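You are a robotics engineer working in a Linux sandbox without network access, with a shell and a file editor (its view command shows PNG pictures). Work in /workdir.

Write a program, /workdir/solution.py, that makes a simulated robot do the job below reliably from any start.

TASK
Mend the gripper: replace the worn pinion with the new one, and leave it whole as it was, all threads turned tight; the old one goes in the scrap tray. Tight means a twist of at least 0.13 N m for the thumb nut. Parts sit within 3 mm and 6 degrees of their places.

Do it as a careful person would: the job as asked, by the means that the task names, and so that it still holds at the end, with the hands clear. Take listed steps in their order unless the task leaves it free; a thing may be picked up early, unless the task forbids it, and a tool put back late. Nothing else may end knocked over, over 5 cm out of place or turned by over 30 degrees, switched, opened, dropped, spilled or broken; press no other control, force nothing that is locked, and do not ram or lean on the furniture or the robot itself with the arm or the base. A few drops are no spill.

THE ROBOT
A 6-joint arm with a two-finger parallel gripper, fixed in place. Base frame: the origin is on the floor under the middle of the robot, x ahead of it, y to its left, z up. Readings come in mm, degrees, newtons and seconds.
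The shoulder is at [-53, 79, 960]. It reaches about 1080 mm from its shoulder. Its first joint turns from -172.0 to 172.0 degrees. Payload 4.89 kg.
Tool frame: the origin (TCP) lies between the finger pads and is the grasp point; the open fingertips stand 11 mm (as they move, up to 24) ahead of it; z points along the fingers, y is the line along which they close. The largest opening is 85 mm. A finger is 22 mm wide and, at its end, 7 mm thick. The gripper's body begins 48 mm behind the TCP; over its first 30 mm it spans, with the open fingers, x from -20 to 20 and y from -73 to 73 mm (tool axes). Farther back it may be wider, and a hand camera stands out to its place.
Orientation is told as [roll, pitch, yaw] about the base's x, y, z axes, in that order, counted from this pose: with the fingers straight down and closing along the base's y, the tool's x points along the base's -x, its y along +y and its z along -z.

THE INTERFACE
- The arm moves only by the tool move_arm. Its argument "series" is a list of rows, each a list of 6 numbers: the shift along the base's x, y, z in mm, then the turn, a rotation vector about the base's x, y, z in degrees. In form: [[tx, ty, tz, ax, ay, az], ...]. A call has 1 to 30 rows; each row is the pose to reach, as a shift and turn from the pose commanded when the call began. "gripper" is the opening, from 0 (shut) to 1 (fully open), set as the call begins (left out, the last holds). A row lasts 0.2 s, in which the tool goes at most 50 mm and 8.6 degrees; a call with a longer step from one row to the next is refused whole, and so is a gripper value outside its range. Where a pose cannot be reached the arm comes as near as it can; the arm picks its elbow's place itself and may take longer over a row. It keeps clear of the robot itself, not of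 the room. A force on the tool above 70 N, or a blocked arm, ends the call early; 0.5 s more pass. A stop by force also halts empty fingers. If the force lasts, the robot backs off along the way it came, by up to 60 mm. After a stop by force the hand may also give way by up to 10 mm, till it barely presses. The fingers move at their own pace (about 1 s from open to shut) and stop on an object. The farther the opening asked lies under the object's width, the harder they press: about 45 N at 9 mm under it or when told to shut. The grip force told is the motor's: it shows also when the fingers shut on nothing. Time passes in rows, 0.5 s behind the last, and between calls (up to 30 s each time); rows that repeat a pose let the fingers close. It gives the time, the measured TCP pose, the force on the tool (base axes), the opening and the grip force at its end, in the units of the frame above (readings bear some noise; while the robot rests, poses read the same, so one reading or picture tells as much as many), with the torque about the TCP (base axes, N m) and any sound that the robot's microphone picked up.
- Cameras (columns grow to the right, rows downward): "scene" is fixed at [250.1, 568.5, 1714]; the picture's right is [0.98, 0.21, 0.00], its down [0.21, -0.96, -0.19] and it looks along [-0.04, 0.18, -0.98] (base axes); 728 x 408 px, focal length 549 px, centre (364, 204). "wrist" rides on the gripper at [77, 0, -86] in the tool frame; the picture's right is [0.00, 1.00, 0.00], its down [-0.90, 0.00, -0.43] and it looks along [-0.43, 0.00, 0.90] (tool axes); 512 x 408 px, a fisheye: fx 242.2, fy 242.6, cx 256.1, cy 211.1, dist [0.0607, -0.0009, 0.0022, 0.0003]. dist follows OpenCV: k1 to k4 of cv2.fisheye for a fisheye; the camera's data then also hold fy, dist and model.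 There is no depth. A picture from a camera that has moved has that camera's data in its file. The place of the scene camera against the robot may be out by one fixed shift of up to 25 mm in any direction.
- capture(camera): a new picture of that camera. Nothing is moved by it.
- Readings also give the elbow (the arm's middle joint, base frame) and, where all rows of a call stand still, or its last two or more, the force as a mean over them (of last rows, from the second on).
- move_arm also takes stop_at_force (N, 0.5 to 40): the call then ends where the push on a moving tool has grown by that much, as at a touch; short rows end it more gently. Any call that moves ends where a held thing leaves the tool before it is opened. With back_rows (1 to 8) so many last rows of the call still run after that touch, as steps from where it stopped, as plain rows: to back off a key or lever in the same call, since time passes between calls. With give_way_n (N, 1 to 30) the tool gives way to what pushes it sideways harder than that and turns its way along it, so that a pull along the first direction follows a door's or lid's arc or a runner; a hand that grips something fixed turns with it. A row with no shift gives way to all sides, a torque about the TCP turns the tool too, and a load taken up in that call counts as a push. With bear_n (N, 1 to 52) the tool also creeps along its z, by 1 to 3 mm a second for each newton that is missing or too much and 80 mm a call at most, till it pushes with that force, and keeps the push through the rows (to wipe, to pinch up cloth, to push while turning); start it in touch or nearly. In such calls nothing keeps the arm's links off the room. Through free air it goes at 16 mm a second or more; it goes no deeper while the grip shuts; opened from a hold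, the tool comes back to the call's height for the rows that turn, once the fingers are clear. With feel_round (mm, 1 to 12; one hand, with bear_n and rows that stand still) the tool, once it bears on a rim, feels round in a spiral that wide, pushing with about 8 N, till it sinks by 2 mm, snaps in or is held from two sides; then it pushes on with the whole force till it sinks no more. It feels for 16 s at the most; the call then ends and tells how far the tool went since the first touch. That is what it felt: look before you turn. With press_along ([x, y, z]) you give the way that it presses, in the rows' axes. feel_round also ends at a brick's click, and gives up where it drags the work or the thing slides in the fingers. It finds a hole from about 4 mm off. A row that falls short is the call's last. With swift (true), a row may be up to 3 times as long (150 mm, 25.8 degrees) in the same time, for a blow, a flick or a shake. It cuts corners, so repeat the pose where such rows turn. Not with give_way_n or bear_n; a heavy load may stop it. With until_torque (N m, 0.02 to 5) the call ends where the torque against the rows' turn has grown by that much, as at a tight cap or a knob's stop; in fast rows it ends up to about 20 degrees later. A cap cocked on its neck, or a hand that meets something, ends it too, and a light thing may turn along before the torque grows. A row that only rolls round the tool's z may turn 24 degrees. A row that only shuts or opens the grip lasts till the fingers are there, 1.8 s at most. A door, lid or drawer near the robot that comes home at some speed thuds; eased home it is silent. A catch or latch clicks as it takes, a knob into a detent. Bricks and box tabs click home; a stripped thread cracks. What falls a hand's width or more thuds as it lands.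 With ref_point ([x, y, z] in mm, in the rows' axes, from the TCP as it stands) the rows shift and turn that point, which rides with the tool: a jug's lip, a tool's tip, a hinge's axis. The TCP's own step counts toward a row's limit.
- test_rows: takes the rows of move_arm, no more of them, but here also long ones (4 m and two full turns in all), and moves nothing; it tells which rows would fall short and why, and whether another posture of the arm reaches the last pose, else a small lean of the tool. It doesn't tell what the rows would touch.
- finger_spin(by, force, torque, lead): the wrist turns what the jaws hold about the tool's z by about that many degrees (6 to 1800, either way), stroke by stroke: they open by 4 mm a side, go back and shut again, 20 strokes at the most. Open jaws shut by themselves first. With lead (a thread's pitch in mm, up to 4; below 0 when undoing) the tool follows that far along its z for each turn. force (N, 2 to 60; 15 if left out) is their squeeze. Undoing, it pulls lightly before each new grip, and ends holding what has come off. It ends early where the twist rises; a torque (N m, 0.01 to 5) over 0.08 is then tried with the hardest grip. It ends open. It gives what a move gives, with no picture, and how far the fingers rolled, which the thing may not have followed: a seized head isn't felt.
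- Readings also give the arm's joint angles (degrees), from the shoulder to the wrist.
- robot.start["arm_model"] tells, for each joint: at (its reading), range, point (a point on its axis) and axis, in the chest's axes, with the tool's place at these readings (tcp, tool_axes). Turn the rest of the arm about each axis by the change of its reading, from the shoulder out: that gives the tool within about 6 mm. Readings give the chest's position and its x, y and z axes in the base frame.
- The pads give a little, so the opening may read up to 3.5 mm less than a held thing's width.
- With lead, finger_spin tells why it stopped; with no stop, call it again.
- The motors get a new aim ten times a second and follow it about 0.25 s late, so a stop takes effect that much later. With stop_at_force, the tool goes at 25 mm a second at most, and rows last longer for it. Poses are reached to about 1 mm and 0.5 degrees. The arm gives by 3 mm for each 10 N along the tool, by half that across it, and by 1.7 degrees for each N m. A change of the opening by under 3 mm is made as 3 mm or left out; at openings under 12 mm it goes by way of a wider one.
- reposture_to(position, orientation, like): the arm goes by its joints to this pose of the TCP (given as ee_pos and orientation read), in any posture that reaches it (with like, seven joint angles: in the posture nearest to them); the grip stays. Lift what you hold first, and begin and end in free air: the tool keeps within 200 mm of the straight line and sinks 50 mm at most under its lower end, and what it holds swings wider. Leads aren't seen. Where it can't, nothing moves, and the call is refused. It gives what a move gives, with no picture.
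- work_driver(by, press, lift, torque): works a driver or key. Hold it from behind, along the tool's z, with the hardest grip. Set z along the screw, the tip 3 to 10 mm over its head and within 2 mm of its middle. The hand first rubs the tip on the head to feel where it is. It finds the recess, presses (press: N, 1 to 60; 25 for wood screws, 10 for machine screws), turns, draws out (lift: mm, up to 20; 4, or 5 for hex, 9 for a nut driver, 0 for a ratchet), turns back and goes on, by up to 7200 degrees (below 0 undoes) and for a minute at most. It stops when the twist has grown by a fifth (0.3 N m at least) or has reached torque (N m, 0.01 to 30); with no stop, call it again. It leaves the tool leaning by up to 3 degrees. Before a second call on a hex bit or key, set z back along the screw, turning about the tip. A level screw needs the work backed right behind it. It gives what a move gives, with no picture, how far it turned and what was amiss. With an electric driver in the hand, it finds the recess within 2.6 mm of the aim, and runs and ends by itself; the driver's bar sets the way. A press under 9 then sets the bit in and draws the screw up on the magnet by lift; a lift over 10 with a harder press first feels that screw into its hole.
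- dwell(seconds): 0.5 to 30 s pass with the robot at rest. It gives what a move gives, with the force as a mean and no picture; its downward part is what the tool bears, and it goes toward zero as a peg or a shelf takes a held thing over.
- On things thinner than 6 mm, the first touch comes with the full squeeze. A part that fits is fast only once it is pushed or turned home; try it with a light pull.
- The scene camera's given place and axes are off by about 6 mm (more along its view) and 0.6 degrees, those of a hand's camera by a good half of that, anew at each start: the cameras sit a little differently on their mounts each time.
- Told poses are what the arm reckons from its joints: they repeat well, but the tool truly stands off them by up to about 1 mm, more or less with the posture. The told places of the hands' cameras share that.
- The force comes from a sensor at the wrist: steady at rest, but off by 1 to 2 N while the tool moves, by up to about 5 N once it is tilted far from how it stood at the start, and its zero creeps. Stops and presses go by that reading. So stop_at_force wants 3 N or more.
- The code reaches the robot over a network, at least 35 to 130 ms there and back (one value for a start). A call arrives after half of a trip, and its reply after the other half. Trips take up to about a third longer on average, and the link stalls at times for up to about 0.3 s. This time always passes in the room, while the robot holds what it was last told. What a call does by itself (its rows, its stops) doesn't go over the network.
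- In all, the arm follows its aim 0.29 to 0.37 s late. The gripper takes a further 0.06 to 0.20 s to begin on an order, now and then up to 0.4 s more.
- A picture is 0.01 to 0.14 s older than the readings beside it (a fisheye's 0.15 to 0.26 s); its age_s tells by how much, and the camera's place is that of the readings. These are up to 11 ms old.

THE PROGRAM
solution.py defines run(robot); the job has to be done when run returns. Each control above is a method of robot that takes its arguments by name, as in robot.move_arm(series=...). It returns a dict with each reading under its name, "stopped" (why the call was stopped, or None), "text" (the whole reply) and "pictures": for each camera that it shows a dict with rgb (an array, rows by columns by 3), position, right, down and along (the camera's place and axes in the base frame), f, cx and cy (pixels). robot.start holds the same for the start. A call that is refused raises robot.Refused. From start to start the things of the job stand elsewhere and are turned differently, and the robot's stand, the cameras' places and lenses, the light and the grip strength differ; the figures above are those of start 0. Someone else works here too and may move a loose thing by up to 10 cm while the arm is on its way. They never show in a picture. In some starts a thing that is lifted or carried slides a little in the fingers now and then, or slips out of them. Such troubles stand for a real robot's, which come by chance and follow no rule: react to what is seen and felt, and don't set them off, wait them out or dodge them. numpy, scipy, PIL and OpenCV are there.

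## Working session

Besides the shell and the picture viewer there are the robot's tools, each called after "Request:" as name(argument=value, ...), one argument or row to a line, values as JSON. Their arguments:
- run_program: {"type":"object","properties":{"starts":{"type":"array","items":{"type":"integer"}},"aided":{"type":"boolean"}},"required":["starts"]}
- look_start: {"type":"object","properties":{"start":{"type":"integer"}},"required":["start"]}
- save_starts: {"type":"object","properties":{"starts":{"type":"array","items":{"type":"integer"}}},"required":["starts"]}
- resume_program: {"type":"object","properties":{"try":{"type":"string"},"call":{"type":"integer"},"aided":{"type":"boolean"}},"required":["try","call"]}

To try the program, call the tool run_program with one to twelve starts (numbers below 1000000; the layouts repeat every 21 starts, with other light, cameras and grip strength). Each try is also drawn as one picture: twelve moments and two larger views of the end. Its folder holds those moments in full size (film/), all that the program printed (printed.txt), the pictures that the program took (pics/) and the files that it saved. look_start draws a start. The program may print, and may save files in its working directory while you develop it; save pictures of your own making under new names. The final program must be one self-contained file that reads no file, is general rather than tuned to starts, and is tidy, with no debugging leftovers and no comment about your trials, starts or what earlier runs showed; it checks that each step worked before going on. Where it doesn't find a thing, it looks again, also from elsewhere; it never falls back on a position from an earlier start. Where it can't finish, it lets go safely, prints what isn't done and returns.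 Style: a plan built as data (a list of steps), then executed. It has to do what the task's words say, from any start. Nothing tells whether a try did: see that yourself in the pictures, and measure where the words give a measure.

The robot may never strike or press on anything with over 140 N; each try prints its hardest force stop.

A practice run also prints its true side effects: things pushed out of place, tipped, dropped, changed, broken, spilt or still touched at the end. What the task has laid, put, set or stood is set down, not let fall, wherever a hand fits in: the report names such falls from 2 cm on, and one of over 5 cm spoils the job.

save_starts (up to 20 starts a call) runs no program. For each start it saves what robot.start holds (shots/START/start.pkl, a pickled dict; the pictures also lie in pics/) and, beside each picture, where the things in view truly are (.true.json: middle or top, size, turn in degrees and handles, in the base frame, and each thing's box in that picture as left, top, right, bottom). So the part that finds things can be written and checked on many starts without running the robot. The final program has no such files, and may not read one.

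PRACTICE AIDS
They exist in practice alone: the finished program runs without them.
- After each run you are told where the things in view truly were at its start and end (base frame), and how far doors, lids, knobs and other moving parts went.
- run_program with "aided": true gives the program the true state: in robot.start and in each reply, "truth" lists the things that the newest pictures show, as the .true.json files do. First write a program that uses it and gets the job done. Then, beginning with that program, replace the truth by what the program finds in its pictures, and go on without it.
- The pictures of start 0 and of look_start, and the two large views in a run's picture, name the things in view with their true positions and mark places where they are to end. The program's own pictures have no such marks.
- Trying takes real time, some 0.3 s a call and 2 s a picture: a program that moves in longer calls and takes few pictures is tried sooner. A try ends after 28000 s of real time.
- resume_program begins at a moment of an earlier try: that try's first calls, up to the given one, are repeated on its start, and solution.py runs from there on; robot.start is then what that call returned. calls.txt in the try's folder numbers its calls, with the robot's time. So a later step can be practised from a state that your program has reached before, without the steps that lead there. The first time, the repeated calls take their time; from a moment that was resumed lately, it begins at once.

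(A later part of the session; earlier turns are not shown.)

```bash
cd /workdir && cat src/g_hands.py
```

```text
# ---------------------------------------------------------------- handling

class Hold(NamedTuple):
    """A way to grip a part."""
    hand: np.ndarray     # the hand's pose
    width: float         # between the jaws
    lean: float = 0.0    # the hand's pitch, away from its camera's side
    cost: float = 0.0
    rough: bool = False  # it only serves to bring the part to an open place

    @property
    def opening(self):
        return min(self.width + 13, 85)


def standing_holds(part, pose):
    kind = part.kind
    tips = kind.grasp - tip_reach(kind.width)
    for lean in (0, 6, -6, 11, -11, 16, -16, 22, -22, 30, -30, 40):
        height = max(tips, min(tips, 10) + 11 * sine(abs(lean)))
        for rank, turn in enumerate(kind.turns):
            hand = pose @ frame(z=height, rz=turn) @ frame(ry=lean) @ frame(z=kind.grasp - tips)
            cost = (25 + abs(lean) if lean else 0) + (15 * rank if kind.period == 360 else 0)
            yield Hold(hand, kind.width, lean, cost)


def lying_holds(part, pose):
    """Holds across a lying part; those cost least from which it is soonest stood up."""
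    kind, inverted = part.kind, tilt_of(pose) > 160
    point = carry(pose, (0, 0, kind.waist))
    height = point[2] - carry(pose, part.shape.corners)[:, 2].min()
    heading = np.degrees(np.arctan2(-pose[1, 2], -pose[0, 2]))
    for turn, lean in product(range(0, 360, 30 if inverted else 180), (-44, -36, -26, -14, 0, 14, 26, 36)):
        past = min(4, (height - 2 - 11 * sine(abs(lean))) / sine(90 - lean))
        hand = frame(*point, rz=heading + turn) @ frame(ry=lean)
        helps = -lean if inverted or turn == 0 else lean - 12
        yield Hold(hand @ frame(z=tip_reach(kind.girth) - past), kind.girth, lean, 0.8 * (44 - helps))


def rough_holds(part, pose):
    """Holds from all sides, for a part in a tight corner; those across its narrow way cost least."""
    points = carry(pose, cloud(part.shape))
    for yaw, share in product(range(0, 360, 15), (0, -0.3, 0.3)):
        base = frame(*carry(pose, part.shape.middle)[:2], points[:, 2].min(), rz=yaw)
        local = carry(inv(base), points)
        shift = share * np.ptp(local[:, 0])
        pinched = local[np.abs(local[:, 0] - shift) < 11]
        (_, y, z), (_, width, _) = (pinched.min(0) + pinched.max(0)) / 2, np.ptp(pinched, axis=0)
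        for lean in (0, 15, -15, 30, -30, 44, -44, 58) if width < 74 else ():
            height = max(z - 3, 2.5 + 5 * sine(90 - lean) + 11 * sine(abs(lean)))
            hand = base @ frame(shift, y, height) @ frame(ry=lean) @ frame(z=tip_reach(20) - 5)
            cost = 100 + 1.5 * max(width - part.kind.girth, 0) + 50 * abs(share) + abs(lean) / 4
            yield Hold(hand, width, lean, cost, True)


def holds(part, pose):
    return (standing_holds if tilt_of(pose) < 30 else lying_holds)(part, pose)


class Handling(Looking):
    """Picks parts up, sets them down and brings them into their seats."""

    STEEPEST = 66.0
    HOVER = 70.0
    SEARCH = ((0, 0, 0), (0.7, 0, 1), (-0.7, 0, -1), (0, 0.7, 2), (0, -0.7, -2), (1.2, 1.2, 0),
              (-1.2, -1.2, 1), (1.2, -1.2, -1), (-1.2, 1.2, 0))

    def hand_aim(self, part, pose):
        """Where the hand has to be for the held part to be at this pose."""
        return self.arm.aim_for(pose @ inv(part.grip))

    def facing(self, part, pose, yaw):
        """The pose turned by whole periods of the part, to bring the hand nearest to a yaw."""
        miss = wrap(yaw - self.hand_aim(part, pose)[5])
        return pose @ frame(rz=miss - wrap(miss, part.kind.period))

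    def room(self, hand, opening, terrain):
        """How far the hand and the wrist keep from other things; -inf where they can't be."""
        arm = self.arm
        aim = arm.aim_for(hand)
        if not arm.reaches(aim) or not arm.reaches(raised(aim, 20)):
            return -np.inf
        points, housings = carry(hand, cloud(hand_shape(round(opening)))), arm.housings(aim)
        if points[:, 2].min() < terrain.ground - 1 or housings[:, 2].min() < terrain.ground + 20:
            return -np.inf
        return terrain.clearance(np.vstack([points, housings]))

    def way_in(self, part, hold):
        """The side from which a part is reached: from above, or along the hand if under the gripper."""
        return np.r_[hold.hand[:3, 2], 0, 0, 0] if self.bench.sheltered(part) else UP

    def room_under(self, part, hold, terrain, lower):
        """The room on the way under the gripper's body, and out again with the part."""
        hand = carry(hold.hand, cloud(hand_shape(round(hold.opening))))
        both = np.vstack([hand, carry(part.pose, cloud(part.shape))])
        points = np.vstack([hand, *[both + back * hold.hand[:3, 2] for back in (20, 40, 60)]])
        low = points[:, 2] < self.bench.top + HEADWAY - 4
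        outside = hold.hand @ frame(z=self.HOVER)
        if not self.arm.reaches(self.arm.aim_for(hold.hand)) or hand[:, 2].min() < part.bottom - 1:
            return -np.inf
        return min(lower.clearance(points[low]), terrain.clearance(points[~low]),
                   terrain.clearance(both + self.HOVER * hold.hand[:3, 2]),
                   self.room(outside, hold.opening, terrain))

    def plan_grasp(self, part, yaw):
        """The best hold on a loose part: clear of its neighbours, and near this yaw if it may be."""
        bench, sheltered = self.bench, self.bench.sheltered(part)
        terrain = Terrain(bench, part, part.bottom)
        lower = Terrain(bench, part, part.bottom, HEADWAY - 4) if sheltered else None
        least, best = np.inf, None
        for hold in sorted([*holds(part, part.pose), *rough_holds(part, part.pose)],
                           key=lambda hold: hold.cost):
            if hold.cost - 65 > least:
                break
            room = (self.room_under(part, hold, terrain, lower) if sheltered
                    else self.room(hold.hand, hold.opening, terrain))
            misses = sum(apart(hand, hold.hand) < 20
                         and np.linalg.norm(rotvec(inv(hand) @ hold.hand)) < 25 for hand in part.misses)
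            cost = (hold.cost - 1.5 * room - 8 * min(room, 4) + 100 * misses
                    + 0.02 * abs(self.arm.aim_for(hold.hand)[5] - yaw))
            if room >= 0 and cost < least:
                least, best = cost, hold
        if best is None:
            raise GiveUp(f"there is no way to grip the {part.name}")
        return best

    def seize(self, part, hold):
        """Shuts the jaws on a part, sees how it sits in them and draws it slowly from its place."""
        arm, way = self.arm, self.way_in(part, hold)
        aim, top = arm.aim_for(hold.hand), carry(part.pose, part.shape.corners)[:, 2].max()
        on_stud = part.kind is KINDS["nut"] and apart(part.pose, part.seat) < 4
        part.misses.append(hold.hand)
        if part.fell:
            part.state = "lost"
        self.way_out = way
        arm.reach_in(aim, way * (min(top + 36 - aim[2], 60) if way is UP else 60), hold.opening)
        arm.grip(hold.width, hold.width - 7 if hold.rough else 4)
        miss = unframe(inv(arm.pose()) @ hold.hand) * (1, 0, 1, 0, 1, 0)
        part.grip = frame(*miss) @ inv(hold.hand) @ part.pose
        part.hold, part.state, part.misses, self.held = hold, "held", [], part
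        part.fell = part.laid = False
        if not hold.rough:
            own = self.view().from_hand()
            part.grip, _ = fit_pose([own], part.shape, part.grip, (1, 0.3, 0.2, 0, 0.5, 0))
        if on_stud and arm.tug(3.5):
            self.let_go(part, "mounted")
            part.turns = 1.0
            raise Setback("it has caught its thread")
        arm.go(arm.aim + way * (part.kind.entry + 6 if way is UP else self.HOVER), step=5)

    def pick_up(self, part, yaw):
        """Takes a loose part from wherever it now is."""
        arm = self.arm

        def hover(hold):
            return arm.aim_for(hold.hand) + self.HOVER * self.way_in(part, hold)

        for _ in range(6):
            if part.state != "loose":
                self.find(part)
            for other in self.parts.values():
                if other.state == "lost" and not self.search(other):
                    other.state = "missing"
            hold = self.plan_grasp(part, yaw)
            self.travel(hover(hold), hold.opening)
            view = self.view()
            if not self.still_there(part, view):
                self.spot(part, view, 150)
                continue
            self.review(view)
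            hold = self.plan_grasp(part, arm.aim[5])
            if np.abs(hover(hold) - arm.aim).max() < 16:
                arm.go(hover(hold))
                return self.seize(part, hold)
        raise Setback("it would not stay put to be picked up")

    def inspect(self, part):
        """Measures how the held part sits in the jaws, where it may have slid and swung."""
        view = self.view()
        own = view.from_hand()
        labels, pads = own.labels(), frame(z=8 - tip_reach(part.hold.width))

        def fit(start, spreads, handicap):
            grip, agreement = fit_pose([own], part.shape, start, spreads, (), (4, 3, 2))
            return agreement + own.likeness(part.shape, grip, labels, 1)[0] - handicap, grip

        fits = [fit(frame(z=-slide) @ pads @ frame(ry=swing) @ inv(pads) @ part.grip,
                    (0.5, 0.5, 2, 2, 3, 0), 0.33 + abs(swing) / 400)
                for slide in range(0, 29, 4) for swing in range(-24, 25, 8)]
        part.grip = max([fit(part.grip, (0.25, 0.2, 2, 0, 1, 0), 0), *fits], key=first)[1]
        return view

    def held_true(self, part):
        return (not part.hold.rough and tilt_of(part.grip) < 3
                and abs(part.grip[2, 3] + part.kind.grasp) < 4.5)

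    def ways_down(self, part):
        """Turns of the held part in which it can be set down: upright, else lying, else as it lay."""
        x, y, z = part.grip[:3, 2]
        upright = np.degrees(np.arctan2(-x, z))
        side = np.copysign(1, upright)
        pitches = [upright - side * share * part.kind.rights for share in (0, 0.5, 1, -0.5, -1)]
        pitches += [upright - side * 90] if abs(upright) > 120 else []
        hand = frame(*self.arm.aim[:3], rz=self.arm.aim[5])
        return [hand @ frame(ry=pitch) @ part.grip
                for pitch in ([] if part.hold.rough or abs(y) > 0.5 else pitches) + [part.hold.lean]
                if abs(pitch) <= self.STEEPEST]

    def choose_place(self, part, places_for, ground, again):
        """A place with room for the hand, and for gripping the part well again if that is wanted."""
        terrain = Terrain(self.bench, part, ground)

        def handy(place):
            if tilt_of(place) < 30:
                place = frame(*place[:2, 3], ground, rz=unframe(place)[5])
            return any(self.room(hold.hand, hold.opening, terrain) >= 8
                       for hold in holds(part, place) if hold.cost < 10)

        for least in (14, 4):
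            for pose in self.ways_down(part):
                for place in places_for(pose):
                    if (self.room(place @ inv(part.grip), part.hold.opening, terrain) >= least
                            and (not again or handy(place))):
                        return place
        raise GiveUp(f"there is no place within reach for the {part.name}")

    def set_down(self, part, place):
        """Lowers the held part onto a place, lets go and sees that it stays there."""
        arm, bench, grip = self.arm, self.bench, part.grip
        aim = self.hand_aim(part, place)
        self.travel(raised(aim, 34))
        self.review(self.view() if part.hold.rough else self.inspect(part))
        if np.abs(unframe(inv(grip) @ part.grip)).max() > 6:
            raise Setback("it has slid in the jaws")
        aim = self.hand_aim(part, place)
        arm.settle(raised(aim, 28))
        touched = arm.feel(raised(aim, -25), 4, gently=30)
        amiss = abs(arm.where()[2] - aim[2]) > (14 if part.hold.rough else 6)
        if not touched or amiss and not part.misses:
            part.misses.append(arm.pose())
            bench.bare &= ~bench.footprint(part.shape.corners, place, 10)
            raise Setback("it did not come down on the place that was meant")
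        self.let_go(part, "loose")
        arm.go(raised(arm.aim, 65))
        part.fell, part.laid, part.misses = amiss or part.hold.rough or tilt_of(place) > 3, True, []
        if part.fell or not self.still_there(part, self.view()):
            part.fell = True
            if not self.examine(part, part.pose):
                self.find(part)

    def let_go(self, part, state):
        part.pose, part.state, self.held = self.arm.pose() @ part.grip, state, None
        self.arm.set_jaws(part.hold.opening)

    def park(self, part):
        """Sets the held part down on a free piece of the bench."""
        self.set_down(part, self.choose_place(
            part, lambda pose: self.bench.parking(part, pose), self.bench.top, again=True))

    def fetch(self, part, yaw):
        """Gets a part into the jaws, upright, setting it down and gripping it anew if need be."""
        for _ in range(7):
            if part.state != "held":
                self.pick_up(part, yaw)
            if self.held_true(part):
                return
            self.park(part)
        raise Setback("it could not be gripped upright")

    def insert(self, part, seat, play, twist):
        """Feels the held part into its seat till it is less than play short of home."""
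        arm, above = self.arm, part.kind.entry + 4
        self.travel(raised(self.hand_aim(part, seat), part.kind.entry + 24))
        self.inspect(part)
        if not self.held_true(part):
            raise Setback("it has slid in the jaws")
        for x, y, turn in self.SEARCH:
            aim = self.hand_aim(part, seat @ frame(x, y, rz=turn * twist))
            arm.settle(raised(aim, above))
            arm.feel(raised(aim, -3), 5, gently=above + 3)
            for _ in range(3):
                height = arm.where()[2]
                if height - aim[2] >= play:
                    arm.feel_round()
                if arm.where()[2] > height - 1:
                    break
            short = arm.where()[2] - aim[2]
            if short < play:
                return short
            above = short + 2.5
            arm.go(raised(arm.aim, 2.5))
        raise Setback("it did not find its seat")
```

```bash
cd /workdir && cat src/h_job.py; cat devwrap.py; cat ev.sh lg.sh
```

```text
# ---------------------------------------------------------------- the steps

class Job(Handling):
    """The steps of the plan. Each can be run again after a setback."""

    STROKE = 320.0   # what the wrist turns between two grips
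    FIRM = 0.3       # the twist that is aimed at, in N m
    TIGHT = 0.2      # the least twist that is accepted: 0.13 N m and the sensor's doubt

    def measure_seat(self, part):
        if not self.in_seat(part):
            raise Setback("it is not to be seen in its seat")
        part.seat = part.pose

    def take_out(self, part):
        """Grips a mounted part and draws it straight out of its seat."""
        hold = Hold(part.pose @ frame(z=part.kind.grasp, rz=part.kind.turns[0]), part.kind.width)
        self.travel(raised(self.arm.aim_for(hold.hand), self.HOVER), hold.opening)
        self.review(self.view())
        self.seize(part, hold)

    def lay_aside(self, part):
        """Sees to it that a part that has come off stands upright on the bench."""
        for _ in range(7):
            if part.state not in ("loose", "held"):
                self.find(part)
            if part.state == "loose":
                if part.upright and part.bottom < self.bench.top + 2.5:
                    return
                self.pick_up(part, self.arm.aim[5])
            self.park(part)
        raise Setback("it does not stand on the bench")

    def remove(self, part):
        """Pulls a finger off its post, or lifts the cover off, and lays it aside."""
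        if part.state == "mounted":
            self.take_out(part)
        self.lay_aside(part)

    def wound(self, part, way, height):
        """The aim on a nut at this height from which the wrist can turn a stroke in this way."""
        aim = self.arm.aim_for(part.seat @ frame(z=part.kind.grasp + height))
        return rolled(aim, self.arm.posture(aim)[1] - way * self.STROKE / 2)

    def grip_nut(self, part, aim):
        """Brings the open jaws round a nut on its stud to this aim, and shuts them."""
        arm = self.arm
        if np.linalg.norm(arm.aim[:3] - aim[:3]) > 6:
            self.travel(raised(aim, 45), part.kind.width + 13)
            arm.reach_in(aim, 18 * UP, None)
        else:
            arm.go(np.r_[aim[:5], arm.aim[5]])
            arm.settle(aim)
        arm.grip(part.kind.width)

    def unscrew(self, part):
        """Turns a thumb nut off its stud, stroke by stroke, and lays it aside."""
        arm = self.arm
        if part.state == "mounted" and part.turns == THREAD:
            self.measure_seat(part)
        while part.state == "mounted":
            if part.turns < -8:
                raise GiveUp(f"the {part.name} does not come off its stud")
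            self.grip_nut(part, self.wound(part, 1, THREAD - max(part.turns, 0)))
            part.turns -= self.STROKE / 360
            arm.go(rolled(raised(arm.aim, self.STROKE / 360), self.STROKE))
            if part.turns > 2 or arm.tug(3.5):
                arm.set_jaws(part.kind.width + 10)
            else:
                part.hold, part.grip = Hold(arm.pose(), part.kind.width), frame(z=-part.kind.grasp)
                part.state, self.held = "held", part
                arm.go(raised(arm.aim, 12), step=5)
                part.grip, _ = fit_pose([self.view().from_hand()], part.shape, part.grip,
                                        (1, 0.3, 1, 0, 0.5, 0))
        self.lay_aside(part)

    def scrap(self, part):
        """Sees to it that the worn pinion is off its pin and set down in the tray."""
        bench, tray = self.bench, self.parts["tray"]

        def places_for(pose):
            spots = sorted((np.hypot(x, y) + abs(turn) / 4, x, y, turn) for x in range(-36, 37, 12)
                           for y in range(-24, 25, 12) for turn in range(-150, 181, 30))
            return (frame(*carry(tray.pose, (x, y, TRAY_FLOOR))) @ part.shape.rest(frame(rz=turn) @ pose)
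                    for _, x, y, turn in spots)

        for _ in range(6):
            self.locate(tray)
            if part.state == "mounted":
                self.measure_seat(part)
                self.parts["new pinion"].seat = part.seat
                self.take_out(part)
            elif part.state == "held":
                self.set_down(part, self.choose_place(part, places_for, bench.top + TRAY_FLOOR, False))
            else:
                self.locate(part)
                if part.laid and bench.in_tray(part.pose[:3, 3]) and part.bottom < bench.top + 10:
                    return
                self.pick_up(part, self.arm.aim[5])
        raise Setback("it is not in the tray")

    def put_in(self, part):
        """Lowers the new pinion onto its pin, or the cover onto its studs, and feels that it is home."""
        arm = self.arm
        if part.state != "mounted":
            self.fetch(part, self.heading)
            seat = self.facing(part, part.seat, self.heading)
            self.insert(part, seat, 1.8, TOOTH_PITCH / 5 if part.toothed else 0.15)
            self.let_go(part, "mounted")
            arm.go(raised(arm.aim, 30))
        excess = self.touch_top(part, 6)
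        part.pose = frame(z=excess) @ part.seat
        if excess > 1.8:
            self.take_out(part)
            raise Setback("it stood proud of its seat")

    def start_thread(self, part):
        """Sets a thumb nut on its stud, gives it a first turn and tries whether it has caught."""
        arm, yaw = self.arm, self.wound(part, -1, 0)[5]
        self.fetch(part, yaw)
        seat = self.facing(part, part.seat, yaw)
        height = self.insert(part, seat, THREAD + 1.6, 0) - 1.2
        aims = [self.hand_aim(part, seat @ frame(z=height - turn / 360, rz=-turn))
                for turn in np.arange(0, self.STROKE + 1, 8)]
        if not arm.follow(aims, until_torque=0.12) or not arm.tug(2.5):
            arm.go(raised(rolled(arm.aim, yaw - arm.aim[5]), 1.5))
            raise Setback("its thread did not catch")
        self.let_go(part, "mounted")
        part.pose, part.turns = part.seat, self.STROKE / 360

    def tighten(self, part):
        """Twists a snug nut on in small steps. Tells whether the wrist came to feel it tight."""
        arm = self.arm
        start = self.wound(part, -1, 1.0)
        zero = np.mean([arm.rest()[1] for _ in range(3)])
        self.grip_nut(part, start)
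        twists = [0.0, 0.0]
        while sorted(twists)[-2] < self.FIRM and start[5] - arm.aim[5] < 150:
            arm.follow([rolled(arm.aim, -8 if max(twists) < 0.1 else -4)])
            twists.append(arm.reply["moment"][2] - zero)
        part.turns += (start[5] - arm.aim[5]) / 360
        arm.set_jaws(part.kind.width + 10)
        return sorted(twists)[-2] >= self.TIGHT

    def screw_on(self, part):
        """Starts a thumb nut on its stud, runs it down and tightens it."""
        arm = self.arm
        if part.state != "mounted":
            self.start_thread(part)
        while part.turns < 2 * THREAD:
            start = self.wound(part, -1, max(THREAD - 0.6 - part.turns, 1.5))
            self.grip_nut(part, start)
            end = rolled(raised(arm.aim, -0.4 - self.STROKE / 360), -self.STROKE)
            snug = not arm.follow(between(arm.aim, end), until_torque=0.08)
            part.turns += (start[5] - arm.aim[5]) / 360
            arm.set_jaws(part.kind.width + 10)
            if snug and self.tighten(part):
                arm.go(raised(arm.aim, 60))
                if part.turns > THREAD - 1.5:
                    return
                self.unscrew(part)
                raise Setback("it got tight before it was down")
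        raise GiveUp(f"the {part.name} does not get tight")

    def click_on(self, part):
        """Pushes a finger onto its post till it clicks, and tries it with a light pull."""
        arm = self.arm
        if part.state == "mounted":
            return
        self.fetch(part, self.heading)
        self.insert(part, part.seat, 4.5, 1)
        for force in (20, 30):
            arm.feel(raised(arm.aim, -12), force, gently=12)
            if arm.tug(2.2):
                break
        else:
            raise Setback("it does not hold on its post")
        off = (inv(part.seat) @ arm.pose() @ part.grip)[0, 3]
        if abs(off) > 1.2:
            arm.feel(arm.aim - np.r_[off * part.seat[:3, 0], 0, 0, 0], 12)
        self.let_go(part, "mounted")
        part.pose = part.seat
        arm.go(raised(arm.aim, 70))

    def check(self):
        """Looks the mended gripper over from two sides, and leaves the hand clear of it."""
        views = [self.look_from(0, -10, 230, 150), self.look_from(0, -60, 260, 90)]
        for part in self.parts.values():
            if part.state == "mounted" and not part.toothed:
                others = self.bench.things(part)[1:]
                pose, agreement = fit_pose(views, part.shape, part.seat, (2, 2, 2, 0, 0, 0), others)
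                if agreement < 0.35 or np.linalg.norm(pose[:3, 3] - part.seat[:3, 3]) > 3:
                    raise GiveUp(f"the {part.name} does not look seated")

    def recover(self):
        """Brings the hand back into free air after a setback."""
        arm, part = self.arm, self.held
        if part and not arm.holding:
            part.pose, part.state, part.fell, self.held = arm.pose() @ part.grip, "lost", True, None
        if not self.held:
            arm.set_jaws(np.clip(arm.reply["grip_width"] + 10, 30, 85))
        arm.go(arm.aim + 70 * self.way_out, step=15)

    def perform(self, action, name=None):
        """Runs a step, again after each setback."""
        for attempt in range(9):
            try:
                if attempt:
                    self.recover()
                return getattr(self, action)(*([self.parts[name]] if name else []))
            except (Setback, self.robot.Refused) as setback:
                print(f"{action} {name or ''}: {setback}; trying again")
        raise GiveUp("there were too many setbacks")

    def withdraw(self):
        """Sets down what is still held, and lifts the hand clear."""
        for _ in range(3):
            try:
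                self.recover()
                if self.held:
                    self.park(self.held)
                return
            except (Setback, GiveUp, self.robot.Refused) as setback:
                print(f"withdrawing: {setback}")


PLAN = [
    ("survey",),
    ("remove", "left finger"),
    ("remove", "right finger"),
    ("unscrew", "left nut"),
    ("unscrew", "right nut"),
    ("remove", "cover"),
    ("scrap", "worn pinion"),
    ("put_in", "new pinion"),
    ("put_in", "cover"),
    ("screw_on", "left nut"),
    ("screw_on", "right nut"),
    ("click_on", "left finger"),
    ("click_on", "right finger"),
    ("scrap", "worn pinion"),
    ("check",),
]


def run(robot):
    job = Job(robot)
    for number, step in enumerate(PLAN):
        try:
            job.perform(*step)
        except GiveUp as trouble:
            job.withdraw()
            print(f"Stopped: {trouble}. Not done:", "; ".join(" ".join(s) for s in PLAN[number:]))
            return
    print("The gripper is mended, and the worn pinion lies in the scrap tray.")


# ======== development wrapper (not part of the final program)
import pickle as _pk, traceback as _tb, time as _tm
np.set_printoptions(precision=2,suppress=True,linewidth=220)
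_STD=('clock','ee_pos','orientation','force:','moment','grip_width','gripper_force','joint','elbow','chest','pictures','mean force','truth')
class _Spy:
    def __init__(s,r): s.r=r; s.start=r.start; s.Refused=r.Refused; s.f=open('log.txt','w'); s.n=0; s.clock=0; s.truth=r.start.get('truth'); s.job=None; s.last=r.start; s.k=0
    def log(s,*a): _pr(f'{s.clock:6.1f}',*a,file=s.f,flush=True)
    def __getattr__(s,name):
        def call(**kw):
            r=getattr(s.r,name)(**kw); s.k+=1; s.clock=r.get('clock',s.clock)
            if r.get('truth'): s.truth=r['truth']
            if name=='capture':
                s.n+=1; j=s.job
                _pk.dump(dict(pic=r['pictures'][kw['camera']],truth=r.get('truth'),pos=s.last['ee_pos'],ori=s.last['orientation'],w=s.last['grip_width'],mount=j.mount,stand=j.bench.stand,
                  parts={n:(p.state,p.pose,p.grip,p.seat) for n,p in j.parts.items()}),open(f'{s.n:03d}.pkl','wb')); s.log(f'    pic {s.n:03d}')
            elif 'ee_pos' in r:
                s.last=r
                if name=='dwell' and abs(r['moment'][2])>.05 or name=='dwell' and abs(r['force'][2])>1.5: s.log('       dwell',r['ee_pos'],r['orientation'],r['force'],r['moment'])
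                if name!='dwell':
                    ex=' | '.join(x[:70] for x in r['text'].split('\n') if not x.startswith(_STD))
                    o={k:(round(v*85) if k=='gripper' else v) for k,v in kw.items() if k!='series'}
                    s.log(f'      #{s.k} n{len(kw.get("series",[]))}',o,r['ee_pos'],r['orientation'],'F',r.get('mean force',r['force']),'Mz',r['moment'][2],'w',r['grip_width'],ex)
            return r
        return call
def _true(spy,part,pose):
    nm={'cover':'gear cover','tray':'scrap tray'}.get(part.name,'gripper finger' if 'finger' in part.name else 'thumb nut' if 'nut' in part.name else part.name)
    c=carry(pose,part.shape.middle); ts=[t for t in spy.truth or [] if t['name']==nm]
    if not ts: return ''
    P=lambda t:np.array(t.get('centre',t.get('top')))
    t=min(ts,key=lambda t:np.linalg.norm(P(t)-c))
    return f"err {c-P(t)} dyaw {wrap(unframe(pose)[5]-t['yaw'],part.kind.period):.1f} true {P(t)} y{t['yaw']} t{t.get('tilt')} est t{tilt_of(pose):.0f}"
def _trace(cls,name):
    f=getattr(cls,name)
    def g(self,*a,**k):
        spy=self.robot; part=a[0] if a and isinstance(a[0],Part) else None
        if name=='perform': spy.log('== STEP',a); spy.step=a
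        if name=='seize': h=a[1]; spy.log('    hold lean',h.lean,'cost %.0f'%h.cost,'w %.0f'%h.width,'rough'*h.rough,'under'*bool(self.bench.sheltered(part)),'at',carry(inv(self.bench.stand)@part.pose,part.shape.middle).round())
        try: r=f(self,*a,**k)
        except Exception as e:
            spy.log('  !!',name,part and part.name,repr(e)); raise
        ex=''
        if part is not None and part.pose is not None:
            pose=self.arm.pose()@part.grip if part.state=='held' else part.pose
            ex=f'{part.name} {part.state} {unframe(part.grip if part.state=="held" else pose)} '+_true(spy,part,pose)
        if name in('calibrate','touch_knob'): ex=f'stand {unframe(self.bench.stand)} mount {self.mount[:3,3]}'
        if name!='perform': spy.log('  >',name,r if isinstance(r,(bool,float,np.floating,np.bool_)) else '',ex)
        return r
    setattr(cls,name,g)
for _n in 'perform calibrate touch_top spot examine still_there find seize inspect let_go insert in_seat tighten start_thread'.split():
    if hasattr(Job,_n): _trace(Job,_n)
_fit=fit_pose
def fit_pose(views,shape,pose,spreads,*a,**k):
    r=_fit(views,shape,pose,spreads,*a,**k)
    if spreads[3]==0 and spreads[0]!=4 and spreads[5]!=5: _SPY.log('    fit',unframe(r[0])-unframe(pose),'agree %.2f'%r[1])
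    return r
_judge=Job.judge
def _j(self,*a):
    r=_judge(self,*a); _SPY.log('    merit %.2f tilt %.0f'%(r[0],tilt_of(r[1]))); return r
Job.judge=_j
_pr=print
def print(*a,**k):
    _pr(*a,**k)
    if 'file' not in k and '_SPY' in globals(): _SPY.log('  PRINT',*a)
_init=Job.__init__
def _newinit(self,robot): _init(self,robot); robot.job=self
Job.__init__=_newinit
_run=run
def run(robot):
    global _SPY
    _SPY=_Spy(robot)
    try: _run(_SPY)
    except Exception: print(_tb.format_exc()[-900:]); _SPY.log(_tb.format_exc())
    print('clock',_SPY.clock)
#!/bin/bash
# ev.sh run from-pattern nlines : events only
./lg.sh $1 "$2" 100000 | grep -v "^ *[0-9.]* #[0-9]\|pic [0-9]\| fit \| dwell " | sed -e 's/\[ /[/g' -e 's/ \]/]/g' | cut -c1-200 | head -${3:-40}
#!/bin/bash
# lg.sh run from-pattern nlines
awk -v pat="$2" '$0~pat{p=1} p' runs/$1/log.txt | sed -e "s/stopped in row \([0-9]*\): the force on the tool changed by as much as was ask/TOUCH r\1/" -e "s/{'gripper': /{g/" -e "s/'stop_at_force': /f/" -e 's/  */ /g' -e 's/, / /g' | cut -c1-190 | head -${3:-60}
```

```bash
cd /workdir && ls runs | tail -15; cat tmp/inj.py; for s in 21 34; do echo "=== $s"; grep -n "PRINT\|INJ\|STEP" runs/024_start$s/log.txt | cut -c1-180 | head -30; done
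```

```text
023_start7
023_start8
023_start9
024_start21
024_start22
024_start25
024_start27
024_start30
024_start31
024_start33
024_start34
024_start35
024_start36
024_start37
024_start39

# ---- injected drops
import random as _rnd
_P=float('__P__'); _WHO='__WHO__'.split(',')
_ga=_Spy.__getattr__
def _ga2(s,name):
    call=_ga(s,name)
    if name!='move_arm': return call
    def mv(**kw):
        j=s.job; rows=np.array(kw['series'])
        if 'rng' not in s.__dict__: s.rng=_rnd.Random(str(s.start['ee_pos'])+str(s.start['pictures']['wrist']['position'])+'__SEED__'); s.drops={}
        if j.held and j.arm.holding and set(kw)=={'series'} and len(rows)>=4 and np.abs(rows[:,:3]).max()>14 and any(w in j.held.name for w in _WHO) and s.drops.get(s.step,0)<int('__N__'):
            loc=carry(inv(j.bench.stand),rows[:,:3]+j.arm.aim[:3]); near=(np.abs(loc[:,0])<135)&(np.abs(loc[:,1])<75)
            w=np.where(near,2.5,1.)*np.maximum(np.linalg.norm(np.diff(np.vstack([[0,0,0],rows[:,:3]]),axis=0),axis=1),6)
            if s.rng.random()<_P*w.sum()/600:
                k=min(max(1,s.rng.choices(range(len(rows)),w)[0]),len(rows)-1); s.drops[s.step]=s.drops.get(s.step,0)+1
                call(series=rows[:k].tolist())
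                b=rows[k-1]; f=s.rng.choice([0,.3,.6,1]); rest=[[*(r[:2]-b[:2])*f,max(0,r[2]-b[2]),*rotvec(rot(r[3:])@rot(b[3:]).T)] for r in rows[k:k+2]]
                r=call(series=np.array(rest).tolist(),gripper=min(1,(s.last['grip_width']+16)/85))
                s.log('  ## INJECTED DROP',j.held.name,r['ee_pos'],carry(inv(j.bench.stand),r['ee_pos']).round())
                call(series=[[0,0,35,0,0,0],[0,0,60,0,0,0]]); return call(series=[[0.]*6],gripper=0.)
        return call(**kw)
    return mv
_Spy.__getattr__=_ga2
=== 21
1:   0.0 == STEP ('survey',)
30:  50.6 == STEP ('remove', 'left finger')
44:  74.3   ## INJECTED DROP left finger [153.1, 756.4, 913.5] [-58. -13.  99.]
47:  77.0   PRINT remove left finger: it slipped out of the jaws; trying again
62: 110.7   PRINT remove left finger: there is no reaching over the place to be looked at; trying again
77: 144.5   PRINT remove left finger: there is no reaching over the place to be looked at; trying again
92: 177.5   PRINT remove left finger: there is no reaching over the place to be looked at; trying again
107: 212.0   PRINT remove left finger: there is no reaching over the place to be looked at; trying again
122: 245.8   PRINT remove left finger: there is no reaching over the place to be looked at; trying again
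137: 279.8   PRINT remove left finger: there is no reaching over the place to be looked at; trying again
152: 313.3   PRINT remove left finger: there is no reaching over the place to be looked at; trying again
167: 348.1   PRINT remove left finger: there is no reaching over the place to be looked at; trying again
171: 354.0   PRINT Stopped: there were too many setbacks. Not done: remove left finger; remove right finger; unscrew left nut; unscrew right nut; remove cover; scrap worn pinion; p
172: 354.0   PRINT clock 354.0
=== 34
1:   0.0 == STEP ('survey',)
29:  48.3 == STEP ('remove', 'left finger')
43:  72.3   ## INJECTED DROP left finger [413.8, 825.1, 965.7] [154.   5. 151.]
46:  74.8   PRINT remove left finger: it slipped out of the jaws; trying again
80: 159.2   PRINT remove left finger: there is no reaching over the place to be looked at; trying again
114: 249.2   PRINT remove left finger: there is no reaching over the place to be looked at; trying again
124: 264.1   PRINT remove left finger: there is no reaching over the place to be looked at; trying again
149: 325.9   PRINT remove left finger: there is no reaching over the place to be looked at; trying again
183: 420.2   PRINT remove left finger: there is no reaching over the place to be looked at; trying again
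217: 511.4   PRINT remove left finger: there is no reaching over the place to be looked at; trying again
264: 624.4   PRINT remove left finger: there is no reaching over the place to be looked at; trying again
310: 737.0   PRINT remove left finger: there is no reaching over the place to be looked at; trying again
314: 742.5   PRINT Stopped: there were too many setbacks. Not done: remove left finger; remove right finger; unscrew left nut; unscrew right nut; remove cover; scrap worn pinion; p
315: 742.5   PRINT clock 742.5
```

```bash
cd /workdir && for s in 22 25 27 30 31 33 35 36 37 39; do echo "=== $s"; grep "PRINT" runs/024_start$s/log.txt | cut -c1-150 | uniq -f1 -c | head -20; done
```

```text
=== 22
      1  104.6   PRINT remove right finger: it slipped out of the jaws; trying again
      1  669.1   PRINT screw_on left nut: its thread did not catch; trying again
      1  675.7   PRINT screw_on left nut: it slipped out of the jaws; trying again
      1  729.9   PRINT screw_on left nut: its thread did not catch; trying again
      1  868.2   PRINT screw_on right nut: it slipped out of the jaws; trying again
      1 1067.9   PRINT click_on left finger: it slipped out of the jaws; trying again
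      8 1167.4   PRINT click_on left finger: it would not stay put to be picked up; trying again
      1 1771.5   PRINT Stopped: there were too many setbacks. Not done: click_on left finger; click_on right finger; scrap worn pinion; check
      1 1771.5   PRINT clock 1771.5
=== 25
      1  106.9   PRINT remove right finger: it slipped out of the jaws; trying again
      1  290.0   PRINT unscrew left nut: it slipped out of the jaws; trying again
      1  591.7   PRINT put_in cover: it slipped out of the jaws; trying again
      1  748.4   PRINT screw_on left nut: its thread did not catch; trying again
      1  749.7   PRINT screw_on left nut: it slipped out of the jaws; trying again
      1  798.5   PRINT screw_on left nut: it has caught its thread; trying again
      1  924.8   PRINT screw_on right nut: it slipped out of the jaws; trying again
      1 1187.4   PRINT The gripper is mended, and the worn pinion lies in the scrap tray.
      1 1187.4   PRINT clock 1187.4
=== 27
      1  333.0   PRINT unscrew right nut: it slipped out of the jaws; trying again
      1  494.6   PRINT scrap worn pinion: it slipped out of the jaws; trying again
      1  540.4   PRINT Stopped: there is no way to grip the worn pinion. Not done: scrap worn pinion; put_in new pinion; put_in cover; screw_on left nut; scre
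      1  540.4   PRINT clock 540.4
=== 30
      1   74.5   PRINT remove left finger: it slipped out of the jaws; trying again
      1  160.5   PRINT remove right finger: it slipped out of the jaws; trying again
      1  656.1   PRINT put_in cover: the jaws shut to 0 mm, not to about 26 mm; trying again
      1  686.1   PRINT put_in cover: it slipped out of the jaws; trying again
      1 1064.2   PRINT click_on left finger: it slipped out of the jaws; trying again
      1 1254.5   PRINT click_on right finger: it slipped out of the jaws; trying again
      1 1460.5   PRINT The gripper is mended, and the worn pinion lies in the scrap tray.
      1 1460.5   PRINT clock 1460.5
=== 31
      1   72.3   PRINT remove left finger: it slipped out of the jaws; trying again
      3  393.6   PRINT unscrew right nut: it slipped out of the jaws; trying again
      1  909.2   PRINT screw_on right nut: its thread did not catch; trying again
      1  916.2   PRINT screw_on right nut: it slipped out of the jaws; trying again
      1  953.4   PRINT screw_on right nut: the jaws shut to 0 mm, not to about 21 mm; trying again
      2  995.4   PRINT screw_on right nut: it slipped out of the jaws; trying again
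      1 1250.7   PRINT click_on left finger: it slipped out of the jaws; trying again
      1 1387.2   PRINT click_on right finger: it slipped out of the jaws; trying again
      1 1564.5   PRINT The gripper is mended, and the worn pinion lies in the scrap tray.
      1 1564.5   PRINT clock 1564.5
=== 33
      1  224.3   PRINT unscrew left nut: it slipped out of the jaws; trying again
      1  438.5   PRINT scrap worn pinion: it slipped out of the jaws; trying again
      1  941.8   PRINT click_on right finger: it slipped out of the jaws; trying again
      1 1025.4   PRINT The gripper is mended, and the worn pinion lies in the scrap tray.
      1 1025.4   PRINT clock 1025.4
=== 35
      1   73.3   PRINT remove left finger: it slipped out of the jaws; trying again
      1  252.0   PRINT unscrew left nut: it slipped out of the jaws; trying again
      1  299.8   PRINT unscrew left nut: the jaws shut to 0 mm, not to about 21 mm; trying again
      1  343.7   PRINT unscrew left nut: it has caught its thread; trying again
      1  494.1   PRINT unscrew right nut: it slipped out of the jaws; trying again
      1  532.0   PRINT unscrew right nut: the jaws shut to 0 mm, not to about 21 mm; trying again
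      1  582.3   PRINT unscrew right nut: it has caught its thread; trying again
      1  700.6   PRINT scrap worn pinion: it slipped out of the jaws; trying again
      1  785.9   PRINT put_in new pinion: it slipped out of the jaws; trying again
      1  938.2   PRINT put_in new pinion: it has slid in the jaws; trying again
      7 1251.8   PRINT put_in new pinion: it could not be gripped upright; trying again
      1 3315.4   PRINT Stopped: there were too many setbacks. Not done: put_in new pinion; put_in cover; screw_on left nut; screw_on right nut; click_on left 
      1 3315.4   PRINT clock 3315.4
=== 36
      1  346.2   PRINT unscrew right nut: it slipped out of the jaws; trying again
      1  398.9   PRINT remove cover: it slipped out of the jaws; trying again
      1  476.9   PRINT scrap worn pinion: it slipped out of the jaws; trying again
      1  633.1   PRINT put_in cover: it slipped out of the jaws; trying again
      1  752.4   PRINT screw_on left nut: it slipped out of the jaws; trying again
      1 1078.6   PRINT click_on left finger: it slipped out of the jaws; trying again
      1 1265.1   PRINT click_on right finger: it slipped out of the jaws; trying again
      1 1389.6   PRINT The gripper is mended, and the worn pinion lies in the scrap tray.
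      1 1389.6   PRINT clock 1389.6
=== 37
      1   74.4   PRINT remove left finger: it slipped out of the jaws; trying again
      1  159.0   PRINT remove right finger: it slipped out of the jaws; trying again
      1  553.4   PRINT scrap worn pinion: it slipped out of the jaws; trying again
      1  707.8   PRINT put_in cover: it slipped out of the jaws; trying again
      1  822.7   PRINT screw_on left nut: it slipped out of the jaws; trying again
      3  859.7   PRINT screw_on left nut: the jaws shut to 0 mm, not to about 21 mm; trying again
      1 1068.6   PRINT screw_on left nut: its thread did not catch; trying again
      1 1371.6   PRINT click_on right finger: it slipped out of the jaws; trying again
      1 1459.4   PRINT The gripper is mended, and the worn pinion lies in the scrap tray.
      1 1459.4   PRINT clock 1459.4
=== 39
      1  106.2   PRINT remove right finger: it slipped out of the jaws; trying again
      1  251.7   PRINT unscrew left nut: it slipped out of the jaws; trying again
      1  415.9   PRINT remove cover: it slipped out of the jaws; trying again
      2  641.2   PRINT screw_on left nut: it slipped out of the jaws; trying again
      1  928.3   PRINT screw_on right nut: it slipped out of the jaws; trying again
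      1 1125.4   PRINT click_on left finger: it slipped out of the jaws; trying again
      1 1266.2   PRINT click_on right finger: it has slid in the jaws; trying again
      1 1273.6   PRINT click_on right finger: it slipped out of the jaws; trying again
      1 1425.1   PRINT The gripper is mended, and the worn pinion lies in the scrap tray.
      1 1425.1   PRINT clock 1425.1
```

```bash
cd /workdir && ./lg.sh 024_start22 "STEP..'screw_on', 'left nut" 60
```

```text
 637.7 == STEP ('screw_on' 'left nut')
 645.2 #360 n30 {g34} [71.1 742.3 904.5] [0.0 0.0 -153.9] F [0.6 0.1 0.0] Mz -0.02 w 34.0 
 646.2 #361 n2 {} [71.2 742.5 835.7] [0.0 0.0 -154.0] F [0.0 0.3 0.6] Mz 0.02 w 34.0 
 647.3 pic 059
 647.3 fit [-0.14 0.2 0. 0. 0. 0. ] agree 0.80
 647.3 > still_there True left nut loose [ 70.86 741.73 740.16 -0.2 0.25 -123.9 ] err [-0.11 0.76 0.66] dyaw 0.1 true [ 71. 741. 747.] y80.0 t0 est t0
 648.5 #364 n1 {} [71.2 742.5 835.9] [0.0 0.0 -154.0] F [0.2 0.3 0.7] Mz 0.02 w 34.0 
 648.5 hold lean 0 cost 0 w 21 at [-140. -129. -67.]
 649.5 #365 n2 {g34} [71.3 742.6 790.5] [0.0 0.0 -154.0] F [-0.1 0.1 0.3] Mz 0.01 w 34.0 
 651.6 #366 n7 {f7} [71.6 742.5 766.7] [0.0 0.0 -154.0] F [0.6 -0.3 0.7] Mz 0.0 w 34.0 
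 653.0 #367 n1 {g0} [70.4 743.0 766.7] [0.0 0.0 -154.0] F [0.26 -0.34 0.31] Mz 0.0 w 21.6 
 654.1 pic 060
 654.1 fit [ 0.6 -0.02 -0. 0. 0.16 -0. ] agree 0.95
 655.4 #370 n3 {} [70.5 742.5 781.2] [0.0 0.0 -154.0] F [0.1 -0.1 -0.2] Mz -0.02 w 21.6 
 655.4 > seize left nut held [ 0.74 -0.02 -26.54 -0. -0.15 30. ] err [-0.16 0.2 0.16] dyaw 0.0 true [ 70. 742. 762.] y81.0 t0 est t0
 658.3 #371 n10 {} [132.7 872.6 902.5] [-0.1 0.1 -124.0] F [0.3 0.0 0.1] Mz 0.0 w 21.6 
 659.3 pic 061
 659.3 fit [ 0.03 -0.04 -0.04 -0. -0.01 0. ] agree 0.93
 659.3 > inspect left nut held [ 0.77 -0.06 -26.58 -0. -0.16 30. ] err [0.32 0.26 0.02] dyaw -0.1 true [132. 872. 883.] y111.0 t0 est t0
 660.8 #374 n1 {} [132.5 872.3 882.9] [-0.1 0.1 -124.1] F [0.3 0.2 0.5] Mz 0.0 w 21.6 
 663.1 #375 n15 {f5} [132.7 871.9 878.1] [-0.1 0.1 -124.1] F [-0.4 -1.0 0.5] Mz 0.0 w 21.6 TOUCH r8e
 667.3 #376 n2 {'bear_n': 8 'feel_round': 2} [132.6 870.8 875.0] [-0.5 1.0 -126.4] F [-0.11 -3.13 6.78] Mz -0.16 w 21.1 the tool went since the first touch: [-0.1 -0.5 -0.1] | stopped in row
 667.3 > insert 5.7471207923234715 left nut held [ 0.77 -0.06 -26.58 -0. -0.16 30. ] err [ 0.17 0.6 -0.09] dyaw -0.4 true [132. 870. 856.] y114.0 t0 est t1
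 668.2 #377 n30 {'until_torque': 0.12} [132.6 870.9 875.0] [-0.4 0.9 -126.1] F [0.4 0.3 0.5] Mz -0.01 w 21.1 stopped in row 2: the torque grew by the amount asked; the commanded p
 669.1 #378 n1 {} [132.6 871.3 877.9] [-0.4 0.9 -123.8] F [0.5 -0.2 -0.2] Mz 0.0 w 21.1 
 669.1 !! start_thread left nut Setback('its thread did not catch')
 669.1 PRINT screw_on left nut: its thread did not catch; trying again
 670.8 #379 n5 {} [132.7 871.3 946.2] [-0.3 0.8 -123.5] F [0.2 0.1 -0.5] Mz 0.0 w 21.1 
 672.0 #380 n3 {} [132.6 871.4 924.7] [-0.3 0.4 -124.0] F [0.0 -0.3 0.2] Mz 0.0 w 21.1 
 673.3 #381 n1 {g37} [132.6 871.3 924.4] [-0.3 0.4 -124.0] F [0.12 -0.21 0.32] Mz 0.0 w 37.2 
 673.3 ## INJECTED DROP left nut [132.6 871.3 924.4] [-78. 0. 110.]
 674.3 #382 n2 {} [132.8 871.8 984.5] [-0.3 0.5 -124.0] F [0.2 0.1 -0.2] Mz -0.01 w 37.2 
 675.7 #383 n1 {g0} [132.8 871.8 984.4] [-0.3 0.4 -124.0] F [0.36 -0.29 -0.12] Mz -0.01 w 0.0 
 675.7 !! insert left nut Slipped('it slipped out of the jaws')
 675.7 !! start_thread left nut Slipped('it slipped out of the jaws')
 675.7 PRINT screw_on left nut: it slipped out of the jaws; trying again
 677.1 #384 n1 {g30} [132.8 871.8 984.4] [-0.3 0.4 -124.0] F [0.39 -0.31 -0.14] Mz -0.01 w 30.0 
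 678.8 #385 n5 {} [132.6 872.1 1054.3] [-1.9 4.8 -124.1] F [0.5 -0.1 -0.5] Mz -0.02 w 30.0 
 686.3 #386 n30 {g76} [118.8 869.2 1055.1] [3.7 -3.0 25.4] F [0.8 -0.6 0.4] Mz -0.01 w 76.4 
 688.2 #387 n6 {} [117.4 868.2 909.7] [0.2 -0.3 11.1] F [0.3 0.2 0.2] Mz 0.0 w 76.4 
 689.2 pic 062
 690.6 #390 n1 {} [117.6 868.4 939.0] [0.3 -0.4 11.1] F [0.0 -0.4 0.1] Mz -0.02 w 76.4 
 693.9 #391 n13 {g76} [142.1 872.5 939.2] [0.1 -0.2 89.7] F [0.2 0.4 0.3] Mz 0.01 w 76.4 
 694.9 pic 063
 697.5 #394 n8 {g76} [142.1 872.4 939.6] [0.2 0.0 -30.3] F [0.3 0.1 0.3] Mz 0.0 w 76.4 
 698.5 pic 064
 702.2 #397 n14 {g76} [142.0 872.4 939.9] [0.2 -0.1 -150.1] F [0.6 0.1 0.5] Mz -0.01 w 76.4 
 703.3 pic 065
 703.3 merit 1.58 tilt 0
 703.3 > examine True left nut loose [132.29 871.04 848.72 0. 0. 4.25] err [0.29 1.04 0.22] dyaw 0.2 true [132. 870. 856.] y138.0 t0 est t0
 703.3 > find left nut loose [132.29 871.04 848.72 0. 0. 4.25] err [0.29 1.04 0.22] dyaw 0.2 true [132. 870. 856.] y138.0 t0 est t0
 706.9 #400 n1 {} [141.9 872.4 944.3] [0.2 -0.1 -150.1] F [-0.1 -0.1 0.0] Mz -0.01 w 76.4 
 708.7 #401 n3 {g34} [132.4 871.1 945.0] [0.2 -0.1 -145.9] F [0.4 0.1 0.3] Mz -0.04 w 34.0 
 709.8 pic 066
 709.8 > still_there True left nut loose [132.29 871.04 848.72 0. 0. 4.25] err [0.29 1.04 0.22] dyaw 0.2 true [132. 870. 856.] y138.0 t0 est t0
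 711.1 #404 n1 {} [132.3 871.1 945.1] [0.2 -0.1 -145.9] F [0.46 -0.08 0.31] Mz -0.04 w 34.0 
 711.1 hold lean 0 cost 0 w 21 at [-78. -0. 42.]
 712.1 #405 n2 {g34} [132.4 870.9 899.6] [0.2 -0.1 -145.9] F [0.2 -0.2 0.8] Mz 0.02 w 34.0 
 714.2 #406 n7 {f7} [132.7 870.9 875.0] [0.2 -0.1 -145.9] F [0.3 0.0 1.0] Mz -0.01 w 34.0 
 715.6 #407 n1 {g0} [132.6 871.0 875.1] [0.2 -0.1 -145.9] F [-0.09 0.37 0.98] Mz -0.04 w 21.1 
```

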